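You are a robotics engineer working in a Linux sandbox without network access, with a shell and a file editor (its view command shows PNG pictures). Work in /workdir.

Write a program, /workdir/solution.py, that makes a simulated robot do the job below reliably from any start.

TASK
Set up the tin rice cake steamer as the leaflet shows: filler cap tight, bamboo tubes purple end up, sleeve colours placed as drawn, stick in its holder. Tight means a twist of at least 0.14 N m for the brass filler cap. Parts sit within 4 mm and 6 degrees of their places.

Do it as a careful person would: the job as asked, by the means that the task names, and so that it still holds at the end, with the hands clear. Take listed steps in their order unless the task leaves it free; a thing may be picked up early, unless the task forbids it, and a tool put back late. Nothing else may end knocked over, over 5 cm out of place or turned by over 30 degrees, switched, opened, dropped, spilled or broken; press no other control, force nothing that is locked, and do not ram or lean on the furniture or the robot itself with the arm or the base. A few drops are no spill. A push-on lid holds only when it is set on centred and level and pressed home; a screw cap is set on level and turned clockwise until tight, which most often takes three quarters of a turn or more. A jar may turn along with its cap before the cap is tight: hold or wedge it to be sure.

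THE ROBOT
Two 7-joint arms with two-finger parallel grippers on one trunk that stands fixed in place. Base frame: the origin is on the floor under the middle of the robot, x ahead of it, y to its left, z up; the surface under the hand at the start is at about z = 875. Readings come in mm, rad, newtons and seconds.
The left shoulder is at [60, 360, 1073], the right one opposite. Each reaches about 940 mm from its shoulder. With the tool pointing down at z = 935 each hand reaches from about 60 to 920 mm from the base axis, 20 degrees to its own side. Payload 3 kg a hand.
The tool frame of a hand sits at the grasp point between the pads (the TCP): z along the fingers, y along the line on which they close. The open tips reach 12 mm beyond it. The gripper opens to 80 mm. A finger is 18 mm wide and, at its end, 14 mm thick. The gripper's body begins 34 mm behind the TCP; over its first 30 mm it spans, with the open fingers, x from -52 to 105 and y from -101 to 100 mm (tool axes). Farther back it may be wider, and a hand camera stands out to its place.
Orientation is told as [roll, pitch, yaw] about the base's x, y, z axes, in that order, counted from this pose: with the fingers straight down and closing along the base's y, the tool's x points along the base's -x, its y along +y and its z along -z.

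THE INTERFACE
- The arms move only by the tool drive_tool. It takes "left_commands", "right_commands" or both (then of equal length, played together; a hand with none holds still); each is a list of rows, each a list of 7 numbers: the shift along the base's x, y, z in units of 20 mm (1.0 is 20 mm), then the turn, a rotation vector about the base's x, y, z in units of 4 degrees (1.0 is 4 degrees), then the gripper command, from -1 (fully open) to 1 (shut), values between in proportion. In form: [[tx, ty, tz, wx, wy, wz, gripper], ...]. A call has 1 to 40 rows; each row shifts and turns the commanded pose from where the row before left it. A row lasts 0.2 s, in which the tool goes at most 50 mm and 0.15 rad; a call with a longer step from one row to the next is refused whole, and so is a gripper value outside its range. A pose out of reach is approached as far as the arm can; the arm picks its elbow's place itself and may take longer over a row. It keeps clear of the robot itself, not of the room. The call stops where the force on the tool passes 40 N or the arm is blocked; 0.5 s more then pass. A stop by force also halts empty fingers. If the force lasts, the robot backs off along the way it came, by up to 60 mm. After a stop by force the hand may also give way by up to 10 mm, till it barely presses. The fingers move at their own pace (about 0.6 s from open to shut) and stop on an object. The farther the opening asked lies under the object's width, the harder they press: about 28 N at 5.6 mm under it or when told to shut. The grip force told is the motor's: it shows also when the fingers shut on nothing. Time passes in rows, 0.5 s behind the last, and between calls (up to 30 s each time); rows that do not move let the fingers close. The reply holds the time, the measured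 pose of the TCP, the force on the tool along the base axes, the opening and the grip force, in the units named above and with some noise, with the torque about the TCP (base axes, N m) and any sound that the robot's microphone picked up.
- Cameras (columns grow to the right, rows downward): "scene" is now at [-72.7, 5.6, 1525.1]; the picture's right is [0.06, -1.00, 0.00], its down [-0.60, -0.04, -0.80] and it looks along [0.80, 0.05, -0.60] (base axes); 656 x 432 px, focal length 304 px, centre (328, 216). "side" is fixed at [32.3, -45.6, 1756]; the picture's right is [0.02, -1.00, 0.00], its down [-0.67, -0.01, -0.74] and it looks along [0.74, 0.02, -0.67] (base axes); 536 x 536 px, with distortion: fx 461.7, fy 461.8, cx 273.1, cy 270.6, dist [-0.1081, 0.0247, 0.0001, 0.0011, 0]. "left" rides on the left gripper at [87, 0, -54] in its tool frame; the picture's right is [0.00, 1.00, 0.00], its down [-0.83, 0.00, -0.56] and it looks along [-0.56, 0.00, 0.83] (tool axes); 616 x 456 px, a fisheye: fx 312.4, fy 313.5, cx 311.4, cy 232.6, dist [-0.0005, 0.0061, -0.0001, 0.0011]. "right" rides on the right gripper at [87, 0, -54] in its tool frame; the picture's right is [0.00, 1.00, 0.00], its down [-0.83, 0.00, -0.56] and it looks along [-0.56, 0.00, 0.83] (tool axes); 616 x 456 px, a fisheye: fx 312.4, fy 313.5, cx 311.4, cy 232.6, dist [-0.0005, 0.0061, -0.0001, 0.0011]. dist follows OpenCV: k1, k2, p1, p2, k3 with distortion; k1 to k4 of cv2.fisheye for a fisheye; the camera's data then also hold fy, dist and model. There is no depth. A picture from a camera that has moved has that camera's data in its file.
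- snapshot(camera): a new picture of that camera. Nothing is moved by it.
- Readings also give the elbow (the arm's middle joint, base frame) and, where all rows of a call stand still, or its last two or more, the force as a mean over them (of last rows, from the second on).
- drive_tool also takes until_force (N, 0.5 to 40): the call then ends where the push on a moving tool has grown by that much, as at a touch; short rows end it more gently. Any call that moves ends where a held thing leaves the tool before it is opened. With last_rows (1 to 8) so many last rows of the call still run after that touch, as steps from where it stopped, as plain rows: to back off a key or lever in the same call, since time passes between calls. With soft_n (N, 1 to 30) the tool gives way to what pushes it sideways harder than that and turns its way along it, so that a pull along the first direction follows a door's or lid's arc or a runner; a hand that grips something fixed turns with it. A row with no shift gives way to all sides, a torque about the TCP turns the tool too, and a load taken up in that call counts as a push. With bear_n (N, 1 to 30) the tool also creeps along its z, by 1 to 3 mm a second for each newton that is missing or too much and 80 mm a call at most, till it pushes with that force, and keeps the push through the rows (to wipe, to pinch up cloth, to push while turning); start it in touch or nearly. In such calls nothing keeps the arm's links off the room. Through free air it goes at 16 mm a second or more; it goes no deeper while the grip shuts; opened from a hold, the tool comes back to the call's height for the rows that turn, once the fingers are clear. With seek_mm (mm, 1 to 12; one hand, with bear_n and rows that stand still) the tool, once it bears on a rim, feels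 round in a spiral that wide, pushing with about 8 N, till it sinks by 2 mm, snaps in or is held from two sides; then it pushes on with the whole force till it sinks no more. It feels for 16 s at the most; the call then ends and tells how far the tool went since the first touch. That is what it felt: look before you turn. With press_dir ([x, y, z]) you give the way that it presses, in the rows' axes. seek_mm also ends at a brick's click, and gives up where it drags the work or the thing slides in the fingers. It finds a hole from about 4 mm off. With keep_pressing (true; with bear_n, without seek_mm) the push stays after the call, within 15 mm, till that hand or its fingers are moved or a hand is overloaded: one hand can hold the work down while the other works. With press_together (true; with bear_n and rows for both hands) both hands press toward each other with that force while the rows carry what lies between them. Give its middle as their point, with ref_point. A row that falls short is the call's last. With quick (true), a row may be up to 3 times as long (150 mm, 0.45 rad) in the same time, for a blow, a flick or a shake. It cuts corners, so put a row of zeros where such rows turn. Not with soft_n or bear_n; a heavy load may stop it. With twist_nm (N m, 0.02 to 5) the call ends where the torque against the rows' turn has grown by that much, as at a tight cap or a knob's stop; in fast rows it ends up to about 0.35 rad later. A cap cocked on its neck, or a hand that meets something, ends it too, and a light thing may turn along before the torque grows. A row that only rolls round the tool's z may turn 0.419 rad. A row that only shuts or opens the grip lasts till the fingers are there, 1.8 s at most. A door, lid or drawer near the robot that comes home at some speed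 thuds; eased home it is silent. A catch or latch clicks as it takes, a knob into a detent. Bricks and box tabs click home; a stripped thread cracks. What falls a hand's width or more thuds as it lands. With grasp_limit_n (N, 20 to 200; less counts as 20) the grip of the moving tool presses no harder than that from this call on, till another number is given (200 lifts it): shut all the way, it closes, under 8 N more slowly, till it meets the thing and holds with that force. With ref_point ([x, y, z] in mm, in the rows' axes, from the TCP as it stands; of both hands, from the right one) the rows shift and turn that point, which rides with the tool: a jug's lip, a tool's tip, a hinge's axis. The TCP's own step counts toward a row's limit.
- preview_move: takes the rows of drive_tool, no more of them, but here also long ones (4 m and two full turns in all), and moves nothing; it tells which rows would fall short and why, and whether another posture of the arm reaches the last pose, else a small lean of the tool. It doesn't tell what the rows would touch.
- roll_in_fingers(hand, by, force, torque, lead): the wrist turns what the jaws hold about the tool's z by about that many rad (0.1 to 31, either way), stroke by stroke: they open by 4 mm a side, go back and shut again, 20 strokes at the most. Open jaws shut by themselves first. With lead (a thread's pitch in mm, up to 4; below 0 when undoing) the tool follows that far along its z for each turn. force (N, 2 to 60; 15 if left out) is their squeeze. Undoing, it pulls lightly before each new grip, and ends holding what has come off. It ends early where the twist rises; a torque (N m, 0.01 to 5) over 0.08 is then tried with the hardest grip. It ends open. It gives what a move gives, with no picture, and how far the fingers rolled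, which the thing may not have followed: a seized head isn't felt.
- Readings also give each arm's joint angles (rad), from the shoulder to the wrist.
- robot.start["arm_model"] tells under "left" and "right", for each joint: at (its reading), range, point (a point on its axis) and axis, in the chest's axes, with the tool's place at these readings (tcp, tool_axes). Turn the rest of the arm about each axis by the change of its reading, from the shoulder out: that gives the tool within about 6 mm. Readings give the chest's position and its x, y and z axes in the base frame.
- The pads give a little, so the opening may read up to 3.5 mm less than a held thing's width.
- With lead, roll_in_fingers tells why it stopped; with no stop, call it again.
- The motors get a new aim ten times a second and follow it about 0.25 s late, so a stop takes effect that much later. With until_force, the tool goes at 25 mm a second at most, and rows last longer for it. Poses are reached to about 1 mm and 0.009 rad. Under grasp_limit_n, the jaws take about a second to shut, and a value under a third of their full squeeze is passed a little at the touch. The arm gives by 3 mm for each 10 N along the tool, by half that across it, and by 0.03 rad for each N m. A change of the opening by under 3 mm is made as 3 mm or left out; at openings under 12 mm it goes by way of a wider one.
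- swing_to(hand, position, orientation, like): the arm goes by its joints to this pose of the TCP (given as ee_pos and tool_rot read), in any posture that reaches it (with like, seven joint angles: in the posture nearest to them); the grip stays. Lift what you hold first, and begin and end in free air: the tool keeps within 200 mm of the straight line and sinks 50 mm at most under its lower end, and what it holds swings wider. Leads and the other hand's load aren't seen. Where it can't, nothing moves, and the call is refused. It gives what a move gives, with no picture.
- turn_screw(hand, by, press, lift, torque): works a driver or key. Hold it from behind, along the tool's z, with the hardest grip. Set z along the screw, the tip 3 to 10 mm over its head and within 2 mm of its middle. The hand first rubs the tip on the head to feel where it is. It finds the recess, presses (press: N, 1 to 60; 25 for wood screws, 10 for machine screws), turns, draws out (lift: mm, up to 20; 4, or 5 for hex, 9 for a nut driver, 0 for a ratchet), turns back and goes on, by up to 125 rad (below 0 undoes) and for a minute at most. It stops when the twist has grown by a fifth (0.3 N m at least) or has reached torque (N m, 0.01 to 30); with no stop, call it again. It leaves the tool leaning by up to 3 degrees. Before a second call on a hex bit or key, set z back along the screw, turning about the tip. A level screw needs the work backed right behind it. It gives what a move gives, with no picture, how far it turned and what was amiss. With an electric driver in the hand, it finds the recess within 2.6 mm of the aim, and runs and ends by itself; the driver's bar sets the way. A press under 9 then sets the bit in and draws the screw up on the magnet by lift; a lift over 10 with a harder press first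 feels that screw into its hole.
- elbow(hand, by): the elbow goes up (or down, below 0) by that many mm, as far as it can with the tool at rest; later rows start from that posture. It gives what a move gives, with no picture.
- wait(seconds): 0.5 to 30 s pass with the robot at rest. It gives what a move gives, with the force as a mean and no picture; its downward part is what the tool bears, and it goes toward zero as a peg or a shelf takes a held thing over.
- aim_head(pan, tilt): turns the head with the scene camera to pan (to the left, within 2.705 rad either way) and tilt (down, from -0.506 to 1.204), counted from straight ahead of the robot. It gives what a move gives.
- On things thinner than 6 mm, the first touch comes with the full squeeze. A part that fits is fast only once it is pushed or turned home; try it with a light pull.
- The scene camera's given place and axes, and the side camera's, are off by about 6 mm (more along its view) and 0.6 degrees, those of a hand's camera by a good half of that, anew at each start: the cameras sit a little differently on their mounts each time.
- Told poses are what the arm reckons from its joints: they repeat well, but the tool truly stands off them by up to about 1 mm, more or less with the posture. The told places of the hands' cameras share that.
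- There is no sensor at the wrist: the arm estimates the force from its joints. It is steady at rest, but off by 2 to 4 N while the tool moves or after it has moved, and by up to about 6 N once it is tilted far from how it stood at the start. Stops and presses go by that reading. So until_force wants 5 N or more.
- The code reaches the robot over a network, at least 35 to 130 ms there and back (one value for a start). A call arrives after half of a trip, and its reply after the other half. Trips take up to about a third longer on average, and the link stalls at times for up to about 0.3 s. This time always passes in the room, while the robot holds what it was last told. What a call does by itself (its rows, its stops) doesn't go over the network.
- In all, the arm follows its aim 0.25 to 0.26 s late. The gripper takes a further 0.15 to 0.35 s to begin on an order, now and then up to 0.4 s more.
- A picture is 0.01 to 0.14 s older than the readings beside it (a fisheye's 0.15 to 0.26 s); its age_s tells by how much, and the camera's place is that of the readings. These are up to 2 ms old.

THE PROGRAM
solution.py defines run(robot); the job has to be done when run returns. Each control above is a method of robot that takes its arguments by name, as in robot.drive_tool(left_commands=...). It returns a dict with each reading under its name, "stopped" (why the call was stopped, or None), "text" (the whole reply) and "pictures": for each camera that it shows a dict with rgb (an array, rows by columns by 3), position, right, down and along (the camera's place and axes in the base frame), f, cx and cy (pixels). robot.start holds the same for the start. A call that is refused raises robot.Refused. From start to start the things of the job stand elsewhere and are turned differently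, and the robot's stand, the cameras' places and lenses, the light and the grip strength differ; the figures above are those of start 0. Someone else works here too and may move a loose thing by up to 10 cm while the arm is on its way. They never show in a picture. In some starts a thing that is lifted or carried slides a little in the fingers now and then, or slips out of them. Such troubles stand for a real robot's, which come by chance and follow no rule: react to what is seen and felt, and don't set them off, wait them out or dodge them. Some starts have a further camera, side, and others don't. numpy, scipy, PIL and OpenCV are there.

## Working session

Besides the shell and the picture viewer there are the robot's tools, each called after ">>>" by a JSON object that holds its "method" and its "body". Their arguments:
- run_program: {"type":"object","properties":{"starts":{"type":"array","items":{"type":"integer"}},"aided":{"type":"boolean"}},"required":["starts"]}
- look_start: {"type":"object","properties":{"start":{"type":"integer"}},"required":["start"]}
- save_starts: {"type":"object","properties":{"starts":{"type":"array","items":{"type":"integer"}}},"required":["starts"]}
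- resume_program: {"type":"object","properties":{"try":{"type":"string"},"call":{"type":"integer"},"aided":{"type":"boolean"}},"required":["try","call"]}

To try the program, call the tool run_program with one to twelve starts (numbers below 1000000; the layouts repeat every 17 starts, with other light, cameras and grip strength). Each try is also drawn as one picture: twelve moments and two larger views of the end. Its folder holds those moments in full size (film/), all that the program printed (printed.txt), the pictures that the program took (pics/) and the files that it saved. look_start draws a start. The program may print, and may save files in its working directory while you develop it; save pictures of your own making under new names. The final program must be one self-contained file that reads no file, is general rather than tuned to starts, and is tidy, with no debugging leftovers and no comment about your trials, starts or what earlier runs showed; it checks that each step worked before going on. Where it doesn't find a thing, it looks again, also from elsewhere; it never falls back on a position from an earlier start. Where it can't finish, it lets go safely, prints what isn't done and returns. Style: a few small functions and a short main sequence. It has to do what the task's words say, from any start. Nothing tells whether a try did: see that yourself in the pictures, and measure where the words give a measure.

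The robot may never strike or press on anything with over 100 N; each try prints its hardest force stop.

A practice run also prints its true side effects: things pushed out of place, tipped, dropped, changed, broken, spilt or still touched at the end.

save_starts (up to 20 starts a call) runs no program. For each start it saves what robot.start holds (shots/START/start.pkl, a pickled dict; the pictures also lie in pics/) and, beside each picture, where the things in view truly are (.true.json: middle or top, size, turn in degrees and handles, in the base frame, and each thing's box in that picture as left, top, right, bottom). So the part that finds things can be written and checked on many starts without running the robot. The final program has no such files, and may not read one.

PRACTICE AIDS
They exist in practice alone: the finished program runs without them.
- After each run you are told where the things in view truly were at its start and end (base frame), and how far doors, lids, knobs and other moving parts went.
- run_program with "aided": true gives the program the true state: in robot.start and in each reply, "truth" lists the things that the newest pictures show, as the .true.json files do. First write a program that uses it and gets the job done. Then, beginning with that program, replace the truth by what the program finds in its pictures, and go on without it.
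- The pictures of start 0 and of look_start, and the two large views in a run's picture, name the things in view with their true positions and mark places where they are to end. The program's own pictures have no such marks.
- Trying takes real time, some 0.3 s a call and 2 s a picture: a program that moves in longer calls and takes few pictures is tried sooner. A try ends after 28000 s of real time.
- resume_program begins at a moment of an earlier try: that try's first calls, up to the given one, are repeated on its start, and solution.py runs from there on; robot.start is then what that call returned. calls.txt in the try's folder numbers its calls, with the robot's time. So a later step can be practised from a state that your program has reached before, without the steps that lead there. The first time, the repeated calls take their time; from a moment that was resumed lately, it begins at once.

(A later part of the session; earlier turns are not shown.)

```bash
cd /workdir; sed -n 1,420p dev/main.py
```

```text
"""Set up the rice cake steamer as its leaflet shows: lid, filler cap, tubes, sleeves, stick.

Parts are found by matching models made of circles and cylinders to the hand cameras' pictures.
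The right hand passes parts to the left one by way of the spot that the lid leaves free on the tray.
Lengths are in mm and angles in degrees. A hand's attitude is its (heading, forward lean).
"""
from contextlib import contextmanager, suppress
from dataclasses import dataclass, replace
from itertools import product

import cv2
import numpy as np
from numpy.linalg import norm
from scipy.spatial.transform import Rotation

UP, FLAT = np.array([0., 0., 1.]), np.array([1., 1., 0.])
COUNTER, TRAY = 875, 881
HEIGHTS = {'boiler': COUNTER, 'leaflet': 936}
TIGHT = .14                 # N m
TRIES = 8


class Mishap(Exception):
    """Something did not go as planned; the step may be tried again."""


@contextmanager
def tolerated(title):
    try:
        yield
    except Mishap as mishap:
        print(f'{title}: {mishap}')


def polar(radius, angle):
    angle = np.radians(angle)
    return radius * np.stack([np.cos(angle), np.sin(angle), 0 * angle], -1)


def turned(vector):
    return Rotation.from_rotvec(np.asarray(vector, float), degrees=True).as_matrix()


def turn_between(old, new):
    return Rotation.from_matrix(new @ old.T).as_rotvec(degrees=True)


def bearing(vector):
    return np.degrees(np.arctan2(vector[1], vector[0]))


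def wrapped(angle):
    return (angle + 180) % 360 - 180


def unit(vectors):
    return vectors / (norm(vectors, axis=-1, keepdims=True) + 1e-12)


def best_first(items, merits):
    return [items[index] for index in np.argsort(np.negative(merits), kind='stable')]


def grid(radius, step):
    line = np.arange(-(radius // step), radius // step + 1) * step
    return np.array([(x, y, 0.) for x in line for y in line])


def box(*sides, step):
    lines = [np.linspace(low, high, int((high - low) / step) + 2) for low, high in sides]
    return np.array(list(product(*lines)))


# ---------------------------------------------------------------- the parts

@dataclass(eq=False)
class Shape:
    """A part in its own frame: the origin is the middle of its foot, z points up along it."""
    solids: list = ()       # cylinders: x, y, radius, bottom, top, radius of the bore
    rings: list = ()        # circles that show as edges: x, y, radius, z
    paint: list = ()        # circles that show in a colour: x, y, radius, z, colour
    lit: list = ()          # the same for a part that lies, if its flank looks lighter then
    foot: list = ()         # more rings, which give weight to the foot of a part in the hand
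    bulk: list = ()         # more cylinders, only to keep clear of
    matt: bool = True       # whether the sides of the cylinders show as edges
    keyed: bool = False     # whether its heading matters
    least: float = .42      # the likeness from which it counts as seen
    grip: tuple = ()        # height of the grip, width there, leans of the hand
    entry: tuple = ()       # how deep it goes into or over its base, and how much of that it slides by itself
    play: list = ((0, 0, 0),)   # turns by which it may be off its known pose
    mark: object = None     # a shape that shows at one of its ends only

    @property
    def length(self):
        return self.solids[0][3] + self.solids[-1][4]


SOCKETS = [polar(50, angle)[:2] for angle in (65, -65, 180)]
PIPE_AT, HOLDER_AT = polar(55, 0)[:2], polar(96.5, -130)[:2]
SCALE = .415                # of the leaflet's view from above
SWIVEL = [UP * angle for angle in (0, -6, 6)]

BOILER = Shape([(0, 0, 79.5, 0, 105, 77.5), (*PIPE_AT, 8.7, 20, 118, 0), (*HOLDER_AT, 8.2, 25, 83, 0)],
               [(0, 0, 76.7, 105.8), (0, 0, 79.9, 105), (*PIPE_AT, 5.5, 120), (*HOLDER_AT, 5.7, 84)],
               [(0, 0, 76, 85, 'tin'), (*PIPE_AT, 3, 105, 'warm')],
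               bulk=[(0, y, 30, 0, 93, 0) for y in (-90, 90)], keyed=True, play=SWIVEL)
PIPE = Shape([(0, 0, 8.7, -11, -3, 0)], [(0, 0, 5.5, 0)], [(0, 0, 7, -2, 'warm')])
HOLDER = Shape([(0, 0, 8.2, -59, -1, 0)], [(0, 0, 5.7, 0)], [(0, 0, 2, 0, 'dark')], matt=False)
LID = Shape([(0, 0, 82.6, 8.5, 10, 0)] + [(*at, 19, 10, 34, 18) for at in SOCKETS],
            [(0, 0, 82.6, 10.1), (*PIPE_AT, 9.9, 10.3)]
            + [(*at, *ring) for at in SOCKETS for ring in ((15.9, 32.3), (19.2, 33.3), (4.7, 10.6))],
            [(0, 0, 74, 10, 'tin')], foot=[(0, 0, 83.4, 9.5)] + [(*at, 20.4, 10.8) for at in SOCKETS],
            bulk=[(0, 0, 77, 0, 10, 0)], matt=False, keyed=True, play=SWIVEL, grip=(26, 39, (10, 20, 0, -10)),
            entry=(24, 0))
CAP = Shape([(0, 0, 15.9, 1, 31, 0)], [(0, 0, 15.5, 31.8), (0, 0, 15.7, .8)], [(0, 0, 9, 20, 'brass')],
            grip=(27, 31, (12, 0, 24)), entry=(5, 0), mark=Shape(rings=[(0, 0, 10, 0)]))
TUBE = Shape([(0, 0, 15, 2, 148, 11)], [(0, 0, 13.7, 150.1), (0, 0, 11, 150.2), (0, 0, 14.8, 1)],
             [(0, 0, 5, 145, 'purple'), (0, 0, 12.5, 148, 'warm'), (0, 0, 8, 60, 'warm')],
             grip=(132, 30, (20, 30)), entry=(24, 0), mark=Shape([], [(0, 0, 11, 150)], [(0, 0, 4, 146, 'purple')]))
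SLEEVE = Shape([(0, 0, 20.5, 1, 70, 18.5)],
               [(0, 0, 20.4, 69.8), (0, 0, 15.7, 68.5), (0, 0, 20.5, 61), (0, 0, 20.8, 9.7), (0, 0, 20.4, .8)],
               grip=(64, 40, (20, 30)), entry=(126, 38))
SLEEVES = {colour: replace(SLEEVE, paint=[(0, 0, 18.8, 68, colour)]) for colour in ('red', 'blue', 'yellow')}
STICK = Shape([(0, 0, 4, 2, 139, 0), (0, 0, 8, 142, 174, 0)], [(0, 0, 6.8, 175.4), (0, 0, 7.4, 141), (0, 0, 3.9, .8)],
              [(0, 0, 3, 146, 'brown'), (0, 0, 3, 172, 'warm'), (0, 0, 1, 110, 'warm')],
              [(0, 0, 4, 149, 'tan'), (0, 0, 4, 165, 'tan'), (0, 0, 1, 30, 'pale'), (0, 0, 1, 110, 'pale')],
              [(0, 0, 3.9, .8)] * 3, least=.35, grip=(159, 15, (28, 38)), entry=(60, 0), play=grid(3, 3))
LEAFLET = Shape([], [(0, 0, 34.5, 0), (*SCALE * PIPE_AT, 6.7, 0)] + [(*SCALE * at, 8.7, 0) for at in SOCKETS],
                [(*SCALE * PIPE_AT, 3, 0, 'warm'), (0, 0, 6, 0, 'tin')],
                bulk=[(x, y, 35, -90, 0, 0) for x in range(-35, 230, 26) for y in range(-26, 200, 55)], least=.5)
TUBES = ['left tube', 'right tube', 'front tube']
SHAPES = {'boiler': BOILER, 'leaflet': LEAFLET, 'pipe': PIPE, 'holder': HOLDER, 'lid': LID,
          **dict.fromkeys(TUBES, TUBE), **{colour + ' sleeve': shape for colour, shape in SLEEVES.items()},
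          'cap': CAP, 'stick': STICK}
PARTS = [name for name, shape in SHAPES.items() if shape.grip]

# The least and the most hue, saturation and brightness; white has the brightness 1.
COLOURS = {'tin': ((-30, 0, 0), (330, .3, 9)), 'dark': ((-30, 0, 0), (330, 1, .35)), 'warm': ((20, .35, 0), (50, 1, 9)),
           'brass': ((32, .62, .12), (50, 1, 9)), 'brown': ((18, .4, 0), (40, 1, .4)),
           'tan': ((18, .4, 0), (38, 1, .58)), 'pale': ((32, .35, .35), (50, 1, 9)),
           'purple': ((255, .22, 0), (330, 1, 9)), 'yellow': ((33, .4, 0), (55, 1, 9)),
           'red': ((-25, .25, 0), (15, 1, 9)), 'blue': ((200, .2, 0), (250, 1, 9))}

# How freely a fit may shift a thing along x, y and z and turn it about them.
LEVEL, LOOSE, HELD, FREE = (5, 5, .3, 0, 0, 3), (5, 5, 2, .7, .7, 3), (3, 3, 3, 1, 1, 0), (5, 5, 3, 3, 3, 3)


class Thing:
    """A shape at a place. score tells how well it was last seen there; a lost thing is no longer there."""

    def __init__(self, shape, at, axes=np.eye(3)):
        self.shape, self.at, self.axes = shape, np.array(at, float), axes
        self.score, self.lost = 0, False

    @property
    def heading(self):
        return bearing(self.axes[:, 0])

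    @property
    def tilt(self):
        return np.degrees(np.arccos(np.clip(self.axes[2, 2], -1, 1)))

    @property
    def lying(self):
        return self.tilt > 45

    @property
    def middle(self):
        return self.point(UP * self.shape.length / 2)

    def standing(self, height):
        return Thing(self.shape, self.at * FLAT + height * UP, turned(UP * self.heading))

    def flipped(self):
        return Thing(self.shape, self.point(UP * self.shape.length), self.axes * (1, -1, -1))

    def point(self, local):
        return self.at + np.asarray(local, float) @ self.axes.T

    def local(self, points):
        return (points - self.at) @ self.axes

    def distance(self, points):
        x, y, radius, bottom, top, _ = np.array([*self.shape.solids, *self.shape.bulk]).T
        u, v, w = self.local(points).T[..., None]
        return np.maximum(np.hypot(u - x, v - y) - radius, np.maximum(w - top, bottom - w)).min()

    def hides(self, points, eye):
        """Tell for each point whether this thing is in its way to the eye."""
        points = self.local(points)
        rays, hidden = unit(self.local(eye) - points) + 1e-9, np.zeros(len(points), bool)
        for x, y, radius, bottom, top, bore in self.shape.solids:
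            off, flat = points[:, :2] - (x, y), (rays[:, :2] ** 2).sum(1)
            nearest = -(off * rays[:, :2]).sum(1) / flat
            miss = (off ** 2).sum(1) - flat * nearest ** 2
            half = np.sqrt(np.maximum((radius - .4) ** 2 - miss, 0) / flat)
            ends = np.sort((np.array([[bottom + .3], [top - .3]]) - points[:, 2]) / rays[:, 2], 0)
            enters, leaves = np.maximum(nearest - half, ends[0]).clip(0), np.minimum(nearest + half, ends[1])
            farthest = miss + flat * np.maximum(nearest - enters, leaves - nearest) ** 2
            hidden |= (enters < leaves) & (farthest > bore ** 2)
        return hidden

    def outline(self, eye, others=(), gap=2.5):
        """Give points on the edges that the eye can see, and the way that the edge runs at each."""
        points, ways = [], []
        for x, y, radius, z in self.shape.rings:
            angles = np.linspace(0, 360, int(25 * radius ** .5 / gap), endpoint=False)
            points.append((x, y, z) + polar(radius, angles))
            ways.append(polar(1, angles + 90))
        for (x, y, radius, bottom, top, _), side in product(self.shape.solids if self.shape.matt else (), (-1, 1)):
            sight = self.local(eye)[:2] - (x, y)
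            if norm(sight) > radius:
                heights = np.arange(bottom + 2, top - 1, 1.5 * gap)[:, None]
                angle = bearing(sight) + side * np.degrees(np.arccos(radius / norm(sight)))
                points.append((x, y, 0) + polar(radius, angle) + heights * UP)
                ways.append(0 * heights + UP)
        points, ways = self.point(np.vstack(points)), np.vstack(ways) @ self.axes.T
        seen = ~np.any([thing.hides(points, eye) for thing in (self, *others)], 0)
        return points[seen], ways[seen]


def laid(shape, floor, way):
    """Give a shape that lies with its middle over a point of the floor and its top toward a bearing."""
    foot = floor + UP * shape.solids[-1][2] - polar(shape.length / 2, way)
    return Thing(shape, foot, turned(UP * way) @ turned((0, 90, 0)))


def rack_under(tubes, stick):
    """Give the rack in which the tubes, from left to right, and the stick stand."""
    holes = [thing.at[:2] for thing in (*tubes, stick)]
    line = holes[0] + np.outer(np.linspace(-18, 165, 12), unit(holes[2] - holes[0]))
    return Thing(Shape([(*at, 26, 0, 28, 0) for at in holes], bulk=[(*at, 27, 0, 28, 0) for at in line]), TRAY * UP)


def joined(base, parts):
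    """Give one thing made of a base and the parts that stand upright on it."""
    solids, rings = list(base.shape.solids), list(base.shape.rings)
    for part in parts:
        x, y, z = base.local(part.at)
        solids += [np.add(solid, (x, y, 0, z, z, 0)) for solid in part.shape.solids]
        rings += [np.add(ring, (x, y, 0, z)) for ring in part.shape.rings]
    return Thing(replace(base.shape, solids=solids, rings=rings), base.at, base.axes)


# ---------------------------------------------------------------- seeing

def sample(image, pixels, outside=0):
    return cv2.remap(image, pixels.astype(np.float32), None, cv2.INTER_LINEAR, borderValue=outside)


class View:
    """A hand camera's picture. mount is the shift and turn by which the camera sits off its told place."""

    def __init__(self, picture, mount):
        self.picture, self.mount = picture, mount
        self.told = Rotation.from_matrix([picture[axis] for axis in ('right', 'down', 'along')]).as_matrix()
        rgb = picture['rgb'].astype(np.float32)
        white = rgb[rgb.min(2) >= np.percentile(rgb.min(2), 70)].mean(0)
        self.rgb = cv2.GaussianBlur(rgb / white, (0, 0), .7)
        across, down = (cv2.Sobel(self.rgb, -1, *order, scale=1 / 8) for order in ((1, 0), (0, 1)))
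        grain = np.dstack([(across ** 2 - down ** 2).sum(2), 2 * (across * down).sum(2)])
        self.grain = cv2.GaussianBlur(grain / ((across ** 2 + down ** 2).sum(2, keepdims=True) + .02 ** 2), (0, 0), 1)
        hsv = cv2.cvtColor(self.rgb, cv2.COLOR_RGB2HSV)
        hsv[..., 0] = (hsv[..., 0] + 30) % 360 - 30
        self.masks = {colour: cv2.inRange(hsv, *bounds) for colour, bounds in COLOURS.items()}

    @property
    def eye(self):
        return self.picture['position'] + self.mount[:3] @ self.told

    def project(self, points):
        lens, ahead = self.picture, (points - self.eye) @ (self.told.T @ turned(self.mount[3:]))
        aside = np.hypot(ahead[..., 0], ahead[..., 1]) + 1e-9
        angle = np.arctan2(aside, ahead[..., 2])
        scale = angle * np.polyval([*lens['dist'][::-1], 1], angle ** 2) / aside
        return ahead[..., :2] * scale[..., None] * (lens['f'], lens['fy']) + (lens['cx'], lens['cy'])

    def shows(self, pixels):
        return ((pixels > 4) & (pixels < np.array(self.rgb.shape[1::-1]) - 5)).all(-1)

    def normals(self, points, ways):
        return unit(self.project(points + .1 * ways) - self.project(points))[:, ::-1] * (1, -1)

    def edges(self, pixels, normals, reach):
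        """Tell how far along each normal the best edge lies, and how plain it is."""
        steps = np.arange(-reach - .5, reach + .6, .5)
        line = sample(self.rgb, pixels[:, None] + steps[:, None] * normals[:, None])
        slope, steps = norm(line[:, 2:] - line[:, :-2], axis=2), steps[2:-2]
        before, here, after = slope[:, :-2], slope[:, 1:-1], slope[:, 2:]
        peaks = (here > before) * (here >= after) * np.sqrt(here) * np.exp(-(steps / reach) ** 2)
        best = np.arange(len(pixels)), peaks.argmax(1)
        shift = steps[best[1]] + .25 * (before - after)[best] / np.minimum((before - 2 * here + after)[best], -1e-9)
        found = (peaks[best] > 0) & self.shows(pixels)
        return found * shift, found * here[best] ** 2 / (here[best] ** 2 + .04 ** 2)

    def misfit(self, thing, others, reach):
        """Give for each point of the outline: how it follows the thing and the mount, its miss, its weight."""
        points, ways = thing.outline(self.eye, others)
        if not len(points):
            return np.zeros((0, 14))
        pixels, normals = self.project(points), self.normals(points, ways)
        slope = np.stack([((self.project(points + step) - pixels) * normals).sum(1) * 10 for step in .1 * np.eye(3)], 1)
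        return np.column_stack([slope, np.radians(np.cross(points - thing.at, slope)), -slope @ self.told.T,
                                -np.radians(np.cross(points - self.eye, slope)) @ self.told.T,
                                *self.edges(pixels, normals, reach)])

    def likeness(self, thing, others=(), shifts=np.zeros((1, 3))):
        """Rate, up to 1, how well edges and colours agree with the thing at each of the shifts."""
        points, ways = thing.outline(self.eye, others, gap=4)
        if not len(points):
            return np.zeros(len(shifts))
        x, y = self.normals(points, ways).T
        grain = sample(self.grain, self.project(points + shifts[:, None]))
        score = (grain * np.c_[x * x - y * y, 2 * x * y]).sum((1, 2))
        whole = len(thing.outline(self.eye, gap=4)[0] if others else points)
        score /= max(self.shows(self.project(points)).sum(), .4 * whole)
        for x, y, radius, z, colour in thing.lying and thing.shape.lit or thing.shape.paint:
            if colour != 'purple' or unit(thing.local(self.eye) - (x, y, z))[2] > .3:
                points = thing.point((x, y, z) + polar(radius, np.arange(0, 360, 30))) + shifts[:, None]
                score *= np.minimum(1, .2 + sample(self.masks[colour], self.project(points), 255).mean(1) / 200)
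        return score


def fit(views, thing, give, others=(), reaches=(6, 4, 3, 2.5, 2.5), mount_give=(0,) * 6):
    """Move the thing, and with mount_give the camera too, till its outline lies on the pictures' edges."""
    give, total = np.r_[give, mount_give], np.zeros(12)
    for reach in reaches:
        table = np.vstack([view.misfit(thing, others, reach) for view in views])
        rows, misses, step = table[:, :12] * give, table[:, 12], np.zeros(12)
        for scale in np.linspace(1, .25, 6) * reach:
            weighted = rows.T * table[:, 13] / (2 + 2 * ((misses - rows @ step) / scale) ** 2) ** 2
            step = np.linalg.solve(weighted @ rows + np.eye(12), weighted @ misses - total)
        total += step
        step *= give
        thing.at, thing.axes = thing.at + step[:3], turned(step[3:6]) @ thing.axes
        views[0].mount += step[6:]


def detect(views, poses, radius, give, others=(), doubt=1):
    """Find a thing within a radius of one of the given poses, or give None."""
    shape, shifts, guesses, wide = poses[0].shape, grid(min(radius, 25), 2), [], radius > 25

    def free(thing):
        return not wide or all(other.distance(thing.point(np.outer((.5, .9), UP * shape.length))) > 8
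                               for other in others)

    for pose, cell in product(poses, grid(radius + 24, 50)):
        thing = Thing(shape, pose.at + cell, pose.axes)
        if not wide or views[0].shows(views[0].project(thing.point(UP * shape.rings[0][3]))):
            lookers, hiding = (views[:1], ()) if wide else (views, others)
            thing.at += shifts[sum(view.likeness(thing, hiding, shifts) for view in lookers).argmax()]
            if free(thing):
                guesses.append(thing)
    guesses = best_first(guesses, [sum(view.likeness(thing)[0] for view in views) for thing in guesses])[:12]
    for thing in guesses:
        fit(views, thing, give, others)
        thing.score = np.mean([view.likeness(thing, others) for view in views]) * free(thing)
    seen = [thing for thing in guesses if thing.score >= shape.least * doubt]
    return max(seen, key=lambda thing: thing.score, default=None)


def detect_keyed(views, poses, radius, give, others, doubt=1):
    """Like detect, for a thing whose heading is unknown: its rim is found first."""
    shape = poses[0].shape
    rim = replace(shape, solids=shape.solids[:1], rings=shape.rings[:1], paint=shape.paint[:1])
    rim = detect(views, [Thing(rim, pose.at, pose.axes) for pose in poses], radius, give, doubt=doubt)
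    if rim:
        poses = [Thing(shape, rim.at, rim.axes @ turned(UP * heading)) for heading in range(0, 360, 5)]
        return detect(views, poses, 3, give, others, doubt)


def discover(views, shape, around, others):
    """Find a shape that stands anywhere near a point, at its height, or give None."""
    if shape is LEAFLET:
        poses = [Thing(shape, around, turned(UP * heading) @ turned((0, -60, 0))) for heading in (-12, 0, 12)]
        return detect(views, poses, 300, FREE)
    return (detect_keyed if shape.keyed else detect)(views, [Thing(shape, around)], 300, LOOSE, others)


def discover_fallen(views, shape, around, others):
    """Find a shape that lies, or the lid where it leans on something, near a point, or give None."""
    floor = around * FLAT + UP * (TRAY + COUNTER) / 2
    if shape is LID:
        poses = [Thing(shape, floor + UP * polar(83, tilt)[1], turned(polar(tilt, way)))
                 for tilt, way in product(range(8, 70, 8), range(0, 360, 15))]
        poses = [pose for pose in poses if all(unit(pose.local(view.eye))[2] > .45 for view in views)]
        return detect_keyed(views, poses, 120, FREE, others)
    return detect(views, [laid(shape, floor, way) for way in range(0, 360, 6)], 200, FREE, others, doubt=.8)


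def right_way_round(view, thing):
    """Give a lying thing with its top at the right end, by whether its mark shows at the end near the eye."""
    mark = thing.shape.mark
    if not mark:
        return thing
    near, far = sorted((thing, thing.flipped()), key=lambda end: norm(end.point(UP * mark.rings[0][3]) - view.eye))
    return near if view.likeness(Thing(mark, near.at, near.axes), shifts=grid(2, 1)).max() > .4 else far


def refind_held(view, thing, pinch, across):
    """Give the pose of a thing that may have slid or swung about the point where it is pinched."""
    shape, guesses = replace(thing.shape, rings=[*thing.shape.rings, *thing.shape.foot]), []
    slides = np.arange(-32, 8)[:, None] * thing.axes[:, 2]
    for ahead, turn in product((-4, 0, 4), np.unique(np.multiply(shape.play, FLAT), axis=0)):
        at = pinch + turned(turn) @ (thing.at - pinch) + ahead * np.cross(across, thing.axes[:, 2])
        guess = Thing(shape, at, turned(turn) @ thing.axes)
        guess.at += slides[view.likeness(guess, shifts=slides).argmax()]
        fit([view], guess, HELD, reaches=(8, 6, 4, 3, 2.5, 2.5))
        misses, weights = view.misfit(guess, (), 3).T[12:]
        guesses.append((np.mean(weights / (1 + misses ** 2)) - .003 * norm(guess.at - thing.at), guess.at, guess.axes))
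    return max(guesses, key=lambda guess: guess[0])[1:]


# ---------------------------------------------------------------- moving

DOWN = np.diag([-1., 1., -1.])
CAMERA, GAZE = np.array([87., 0., -54.]), unit(np.array([-.4, 0., 1.]))
BODY = np.vstack([box((-32, 32), (-102, 102), (-90, -34), step=14), box((32, 105), (-16, 16), (-75, -34), step=14),
                  box((-50, -46), (-20, 20), (-70, -46), step=14), box((-55, 55), (-55, 55), (-260, -100), step=40)])
FINGER = np.vstack([box((-9, 9), (0, 14), (-8, 12), step=10), box((-10, 10), (8, 26), (-34, -18), step=10)])
```

```bash
cd /workdir; sed -n 420,780p dev/main.py
```

```text
FINGER = np.vstack([box((-9, 9), (0, 14), (-8, 12), step=10), box((-10, 10), (8, 26), (-34, -18), step=10)])
STRETCH = 700               # of the arm from its shoulder, less the wrist's offset
STROKE = (55, 12), (-65, 12)    # the attitudes between which the left hand turns the cap
NUDGES = [0 * UP, *polar(1.8, np.array([0, 180, 90, 270]))]


def tool_axes(attitude):
    return turned(UP * attitude[0]) @ turned((0, -attitude[1], 0)) @ DOWN


class Hand:
    """An arm with its gripper and camera. at, attitude and axes are its commanded pose."""

    def __init__(self, robot, side):
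        self.robot, self.side, self.reply = robot, side, robot.start
        self.outward = 1 if side == 'left' else -1
        self.shoulder = np.array(robot.start['chest position']) + (60, 360 * self.outward, 0)
        self.home, self.posture = np.array([520., 380 * self.outward, 1210]), self.read('joint angles')
        self.mount, self.attitude, self.opening = np.zeros(6), np.zeros(2), 80
        self.load = self.hold = self.origin = None
        self.take_pose()

    def read(self, name):
        return np.array(self.reply[f'{self.side}_{name}'], float)

    def take_pose(self):
        self.at = self.read('ee_pos')
        self.axes = Rotation.from_euler('xyz', self.read('tool_rot')).as_matrix() @ DOWN
        heading = self.attitude[0] + wrapped(bearing(self.axes[:, 1]) - 90 - self.attitude[0])
        self.attitude = np.array([heading, bearing((-self.axes[2, 2], self.axes[:, 2] @ polar(1, heading)))])

    def commands(self, rows):
        return {self.side + '_commands': [[*map(float, row), 1 - self.opening / 40] for row in rows]}

    def plan(self, to, attitude, step=35, turn=7):
        askew, swing = turn_between(tool_axes(self.attitude), self.axes), attitude - self.attitude
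        shares = np.linspace(0, 1, int(max(norm(to - self.at) / step, (abs(swing).sum() + norm(askew)) / turn)) + 2)
        axes = [turned(askew * (1 - share)) @ tool_axes(self.attitude + share * swing) for share in shares]
        return [[*(to - self.at) * shares[1] / 20, *turn_between(old, new) / 4] for old, new in zip(axes, axes[1:])]

    def move(self, to, attitude=None, step=35, turn=7, rest=3, slack=2, **guard):
        """Go straight to a pose, or within the slack of it. With a guard, tell whether a touch ended the move."""
        attitude = self.attitude if attitude is None else np.array(attitude, float)
        rows = self.plan(to, attitude, step, turn) + [[0] * 6] * rest
        for first in range(0, len(rows), 40):
            self.reply = self.robot.drive_tool(**self.commands(rows[first:first + 40]), **guard)
            if self.reply['stopped']:
                break
        stopped, miss = self.reply['stopped'], norm(self.read('ee_pos') - to)
        short = 'out of reach' in self.reply['text'] and miss > slack
        self.at, self.attitude, self.axes = np.array(to, float), attitude, tool_axes(attitude)
        if stopped or miss > 1.6:
            self.take_pose()
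        if self.load:
            self.load.at, self.load.axes = self.at + self.axes @ self.hold.at, self.axes @ self.hold.axes
            if 'left the tool' in (stopped or '') or self.read('width') < self.load.shape.grip[1] - 6:
                self.load.lost, self.load = True, None
                raise Mishap('it slipped out of the fingers')
        if (stopped and not guard) or (short and not stopped):
            raise Mishap(f'the {self.side} arm did not get through')
        return bool(stopped)

    def relax(self):
        """Bring the shoulder back to its usual posture, if it has drifted far from that."""
        if abs(self.read('joint angles') - self.posture)[[0, 2]].sum() > 1.2:
            with suppress(self.robot.Refused):
                self.reply = self.robot.swing_to(hand=self.side, position=self.at.tolist(), like=self.posture.tolist(),
                                                 orientation=self.read('tool_rot').tolist())
                self.take_pose()

    def open(self, opening):
        self.opening, self.load = opening, None
        self.reply = self.robot.drive_tool(**self.commands([[0] * 6]))

    def grip(self, width):
        self.open(0)
        if abs(self.read('width') - width) > 4:
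            self.open(width + 14)
            raise Mishap('the fingers missed it')

    def carry(self, thing):
        """Note how a thing sits in the fingers."""
        self.load, self.hold = thing, Thing(thing.shape, (thing.at - self.at) @ self.axes, self.axes.T @ thing.axes)

    def placing(self, at, attitude):
        """Give the pose at an attitude that brings the load's foot to a point."""
        return at - tool_axes(attitude) @ self.hold.at, attitude

    def upright(self, at, heading):
        """Give the pose at a heading in which the load stands at a point, as upright as the camera's bracket allows."""
        lean = bearing((-self.hold.axes[2, 2], -self.hold.axes[0, 2]))
        return self.placing(at, (heading, min(lean, 14 + self.load.shape.grip[0] / 2)))

    def matching(self, thing):
        """Give the heading at which the load is turned like a thing."""
        return self.unwound(thing.at, self.attitude[0] + thing.heading - self.load.heading)

    def stances(self, at):
        return [self.upright(at, heading) for heading in self.headings(at)]

    def headings(self, at):
        """List the headings that the hand can take at a point, the easier first."""
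        return [bearing(at - self.shoulder) + side for side in sorted(range(-110, 111, 10), key=abs)]

    def unwound(self, at, heading):
        """Add or take off a full turn, so that the heading is within the wrist's range at a point."""
        middle = bearing(at - self.shoulder) - 45 * self.outward
        return middle + wrapped(heading - middle)

    def allows(self, at, attitude):
        """Tell whether the wrist stays on the shoulder's side of the hand, unless the hand leans little."""
        lean, outward = abs(attitude[1]), unit((at - self.shoulder) * FLAT)
        return lean < 20 or tool_axes(attitude)[:, 2] @ outward > .6 * np.sin(np.radians(lean))

    def span(self, at):
        return norm((at - self.shoulder) * FLAT)

    def look(self):
        return View(self.robot.snapshot(camera=self.side)['pictures'][self.side], self.mount)

    def stretch(self, at, attitude):
        along = tool_axes(attitude)[:, 2]
        wrist = at - 207 * along - self.shoulder
        return np.hypot(wrist @ along, norm(np.cross(wrist, along)) - 88)

    def reaches(self, high, low, attitude):
        rows = self.plan(high, np.array(attitude, float), 80, 15) + [[*(low - high) / 20, 0, 0, 0]]
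        return 'fall short' not in self.robot.preview_move(**self.commands(rows))['text']

    def room(self, at, attitude, things, opening=None):
        """Tell how far the hand would be from the things and the counter; with no opening given, its load too."""
        finger = FINGER + (0, (opening or self.read('width')) / 2, 0)
        points = [BODY, finger, finger * (1, -1, 1)]
        if self.load and not opening:
            for x, y, radius, bottom, top, _ in (*self.load.shape.solids, *self.load.shape.bulk):
                points += [self.hold.point((x, y, z) + polar(radius, np.arange(0, 360, 30))) for z in (bottom, top)]
        points = at + np.vstack(points) @ tool_axes(attitude).T
        return min([points[:, 2].min() - COUNTER] + [thing.distance(points) for thing in things])

    def merit(self, at, attitude, rise, things, opening=None):
        """Rate a pose by the room for the hand, less what the arm lacks to reach it and to rise from it."""
        stretch = max(self.stretch(at, attitude), self.stretch(at + rise * UP, attitude))
        return min(self.room(at, attitude, things, opening), 12) + min(0, STRETCH - stretch)


# ---------------------------------------------------------------- the job

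# The stretches of the counter over which the search begins.
LEFT_HALF, RIGHT_HALF = np.array([700, 280, 0]), np.array([700, -180, 0])
# Spots on the tray, from where the lid lay: to pass a part from hand to hand, and to get one out of the way.
RELAY, SIDING = grid(30, 15) + (-25, 15, 0), np.array([(55., y, 0.) for y in (-60, 0, 60)])


class Job:
    """What is known of the counter, and the moves that build the steamer on it."""

    def __init__(self, robot):
        self.robot, self.left, self.right = robot, Hand(robot, 'left'), Hand(robot, 'right')
        self.things, self.fitted, self.spare = {}, [], None
        self.seats = {'lid': ('boiler', (0, 0, 98)),
                      'pipe': ('lid', (*PIPE_AT, 22)), 'cap': ('pipe', (0, 0, -5)),
                      'holder': ('lid', (*HOLDER_AT, -14)), 'stick': ('holder', (0, 0, -60)),
                      **{tube: ('lid', (*at, 10)) for tube, at in zip(TUBES, SOCKETS)}}

    def others(self, *names):
        return [thing for name, thing in self.things.items() if name not in names and not thing.lost]

    def nearer(self, at):
        return min((self.left, self.right), key=lambda hand: hand.span(at))

    def looker(self, at):
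        """Give the hand that can look at a point without crossing over the steamer."""
        return self.left if at[1] > self.spare[1] + 60 else self.right

    def seat(self, name):
        base, place = self.seats[name]
        return Thing(SHAPES[name], self.things[base].point(place), turned(UP * self.things[base].heading))

    # -- getting about

    def travel(self, hand, to, attitude, alone=True):
        """Go to a pose by the lowest clear way, after the other hand has made room."""
        if alone:
            self.make_way(hand)
        things = [thing for thing in self.others() if thing is not hand.load]
        for height in np.arange(min(hand.at[2], to[2]), 1300, 10):
            start, end = (at * FLAT + UP * max(at[2], height) for at in (hand.at, to))
            way = zip(np.linspace(start, end, 16), np.linspace(hand.attitude, attitude, 16))
            if all(hand.room(*pose, things) > 10 for pose in way):
                break
        if start[2] > hand.at[2] + 1:
            hand.move(start, step=25, rest=1)
        if end[2] > to[2] + 1:
            hand.move(end, attitude, rest=1, slack=40)
        hand.move(to, attitude)

    def park(self, hand):
        if norm(hand.at - hand.home) > 5:
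            self.travel(hand, hand.home, (0, 0), alone=False)
            hand.relax()

    def make_way(self, hand):
        self.park(self.right if hand is self.left else self.left)

    def choose(self, hand, options, rise, things, opening):
        """Pick from poses, the better first, one with room for the open hand and in reach from above."""
        self.make_way(hand)
        merits = [hand.merit(*option, rise, things, opening) - .05 * rank for rank, option in enumerate(options)]
        for at, attitude in best_first(options, merits)[:12]:
            if hand.room(at, attitude, things, opening) > 1 and hand.reaches(at + rise * UP, at, attitude):
                return at, attitude
        raise Mishap(f'there is no room for the {hand.side} hand')

    def look_at(self, hand, point, heading, distance, lean=0):
        for farther, more in product((0, 40, 80), (0, 10, 20, 30)):
            attitude = (heading, lean + more)
            to = point - tool_axes(attitude) @ (CAMERA + (distance + farther) * GAZE)
            if hand.stretch(to, attitude) < STRETCH and hand.room(to, attitude, self.others(), 80) > 20:
                self.travel(hand, to, attitude)
                hand.open(80)
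                return hand.look()
        raise Mishap(f'the {hand.side} hand cannot look there')

    # -- finding things

    def lookouts(self, hand, around):
        """Give pairs of views of the counter round a point, each from another side."""
        for offset, heading in ((0, 0), (-100, 30), (100, -30), (0, 60), (0, -60)):
            middle = around * FLAT + (0, offset, TRAY)
            with tolerated('While searching'):
                points = [middle + polar(side, heading + 90) for side in (-50, 50)]
                yield middle, [self.look_at(hand, point, heading, 410) for point in points]

    def search(self, hand, names, around, height=TRAY):
        """Look for things till all are found. A loose part that was seen before may have fallen over since."""
        missing, decoys = list(names), []
        for middle, views in self.lookouts(hand, around):
            for name in list(missing):
                shape, others = SHAPES[name], self.others(*missing)
                thing = discover(views, shape, middle * FLAT + UP * HEIGHTS.get(name, height), others)
                if name in self.things and shape.grip and name not in self.fitted and not (thing and thing.score > .6):
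                    fallen = discover_fallen(views, shape, middle, others + decoys)
                    if fallen and not (thing and thing.score > fallen.score):
                        decoys.append(fallen)
                        thing = fallen if shape is LID else self.examine(fallen, others) or thing
                if thing:
                    self.things[name] = thing
                    missing.remove(name)
            if not missing:
                return views
        raise Mishap('cannot find the ' + ', '.join(missing))

    def examine(self, thing, others):
        """Look closely along a lying part. Give it with its top at the right end, or None if it isn't there."""
        for hand in sorted((self.left, self.right), key=lambda hand: hand.span(thing.middle)):
            ahead = bearing(thing.middle - hand.shoulder)
            side = wrapped(2 * (bearing(thing.axes[:, 2]) - ahead)) / 2
            with tolerated('While looking closely'):
                views = [self.look_at(hand, thing.middle, ahead + turn, 220, lean=20)
                         for turn in (side, side - np.copysign(50, side))]
                found = detect(views, [thing], 14, FREE, others, doubt=.9)
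                if found:
                    return right_way_round(views[0], found)

    def sight(self, views, name, radius, give, near=None, doubt=1):
        """Find a thing again near its known place, and tell whether it is there."""
        near, others = near or self.things[name], self.others(name, 'boiler')
        poses = [Thing(near.shape, near.at, turned(turn) @ near.axes) for turn in near.shape.play]
        found = [detect(views, [pose], reach, give, others, doubt) for pose, reach in product(poses, (radius, 0))]
        found = list(filter(None, found))
        merits = [thing.score - .02 * norm(turn_between(near.axes, thing.axes)) for thing in found]
        if found:
            self.things[name] = best_first(found, merits)[0]
        return bool(found)

    def calibrate(self, hand):
        """Learn how the camera sits on the hand, from views of the lid all round, near and far."""
        lid = self.things['lid'] = self.things['lid'].standing(TRAY)
        ahead = bearing(lid.at - hand.shoulder)
        views = [self.look_at(hand, lid.at, ahead + side, distance)
                 for side, distance in ((55, 270), (0, 360), (-55, 270), (-20, 170))]
        fit(views, lid, (30, 30, .3, 0, 0, 10), self.others('lid'),
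            reaches=(14, 12, 10, 8, 6, 6, 4, 3, 2.5, 2.5), mount_give=(3, 3, 3, .35, .35, .35))
        if min(view.likeness(lid) for view in views) < LID.least:
            hand.mount[:] = 0
            raise Mishap('the views of the lid do not agree')

    def survey(self):
        self.search(self.left, ['boiler', 'leaflet'], LEFT_HALF)
        views = self.search(self.right, PARTS, RIGHT_HALF)
        self.calibrate(self.right)
        self.calibrate(self.left)
        self.spare = self.things['lid'].at.copy()
        for name in PARTS:
            self.sight(views, name, 10, LOOSE, self.things[name].standing(TRAY))
        tubes = sorted((self.things[name] for name in TUBES), key=lambda tube: -tube.at[1])
        self.things.update(zip(TUBES, tubes), rack=rack_under(tubes, self.things['stick']))

    def read_leaflet(self):
        """Read from the view from above which sleeve goes on which tube."""
        view = self.look_at(self.left, self.things['leaflet'].at, 0, 170, lean=20)
        if not self.sight([view], 'leaflet', 20, (5, 5, 5, 3, 3, 3)):
            self.search(self.left, ['leaflet'], self.things['boiler'].at + (0, 150, 0))
            raise Mishap('the drawing is not where it was')
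        colours = []
        for at in SOCKETS:
            ring = view.project(self.things['leaflet'].point((*SCALE * at, 0) + polar(7.4, np.arange(0, 360, 10))))
            hue = cv2.cvtColor(sample(view.rgb, ring[None]).mean(1, keepdims=True), cv2.COLOR_RGB2HSV)[0, 0, 0]
            colours.append(min(SLEEVES, key=lambda colour: abs(wrapped(hue - np.mean(COLOURS[colour], 0)[0]))))
        if len(set(colours)) < len(SOCKETS):
            raise Mishap('cannot make out the colours')
        self.seats.update({colour + ' sleeve': (tube, (0, 0, 24)) for colour, tube in zip(colours, TUBES)})

    def refresh(self):
        """Check that the loose parts are where they were, and search for those that are not."""
        loose = {name: self.things[name] for name in PARTS if name not in self.fitted}
        middle = np.mean([thing.at for thing in loose.values()], 0) * FLAT + TRAY * UP
        view = self.look_at(self.looker(middle), middle, 0, 400)
        for name, thing in loose.items():
            thing.lost = thing.lost or (thing.at[2] < TRAY + 50 and not self.sight([view], name, 8, LEVEL))
            self.things[name] = thing
        for name, thing in loose.items():
            if thing.lost:
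                self.search(self.looker(thing.at), [name], thing.at)

    def measure_boiler(self):
        views = [self.look_at(self.left, self.things['boiler'].at + 100 * UP, heading, 270) for heading in (30, -70)]
        if not self.sight(views, 'boiler', 14, LEVEL, self.things['boiler'].standing(COUNTER)):
            self.search(self.left, ['boiler'], self.things['boiler'].at)
            raise Mishap('the boiler has moved')

    def follow_lid(self):
        """Let the boiler and all that is fitted to it go with the lid."""
        self.things['boiler'] = Thing(BOILER, self.things['lid'].at, self.things['lid'].axes).standing(COUNTER)
        for name in ('lid', 'pipe', 'holder', *self.fitted):
            self.things[name] = self.seat(name)

    def inspect(self):
        """Give views of the steamer from two sides, and see where it stands now."""
        point = self.things['boiler'].at + 130 * UP
        views = [self.look_at(self.left, point, heading, 290, lean=12) for heading in (20, -25)]
        if self.fitted:
            self.follow_lid()
            steamer = joined(self.things['lid'], [self.things[name] for name in self.fitted[1:]])
            if not self.sight(views, 'lid', 12, LEVEL, steamer, doubt=.6):
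                self.search(self.left, ['lid'], steamer.at, steamer.at[2])
            self.follow_lid()
        return views

    def in_place(self, name):
        """Look whether a part sits in its place."""
        if not self.sight(self.inspect(), name, 10, LOOSE, self.seat(name), doubt=.6):
            return False
        thing, seat = self.things[name], self.seat(name)
        off, askew = thing.middle - seat.middle, abs(wrapped(thing.heading - seat.heading)) * thing.shape.keyed
        return norm(off[:2]) < (8 if name == 'stick' else 5) and abs(off[2]) < 3 and max(thing.tilt, askew) < 6

    # -- handling things

    def grips(self, hand, thing, aslant=False):
        """List the poses in which the hand may take a thing, the better first. Aslant, it can be tipped upright."""
```

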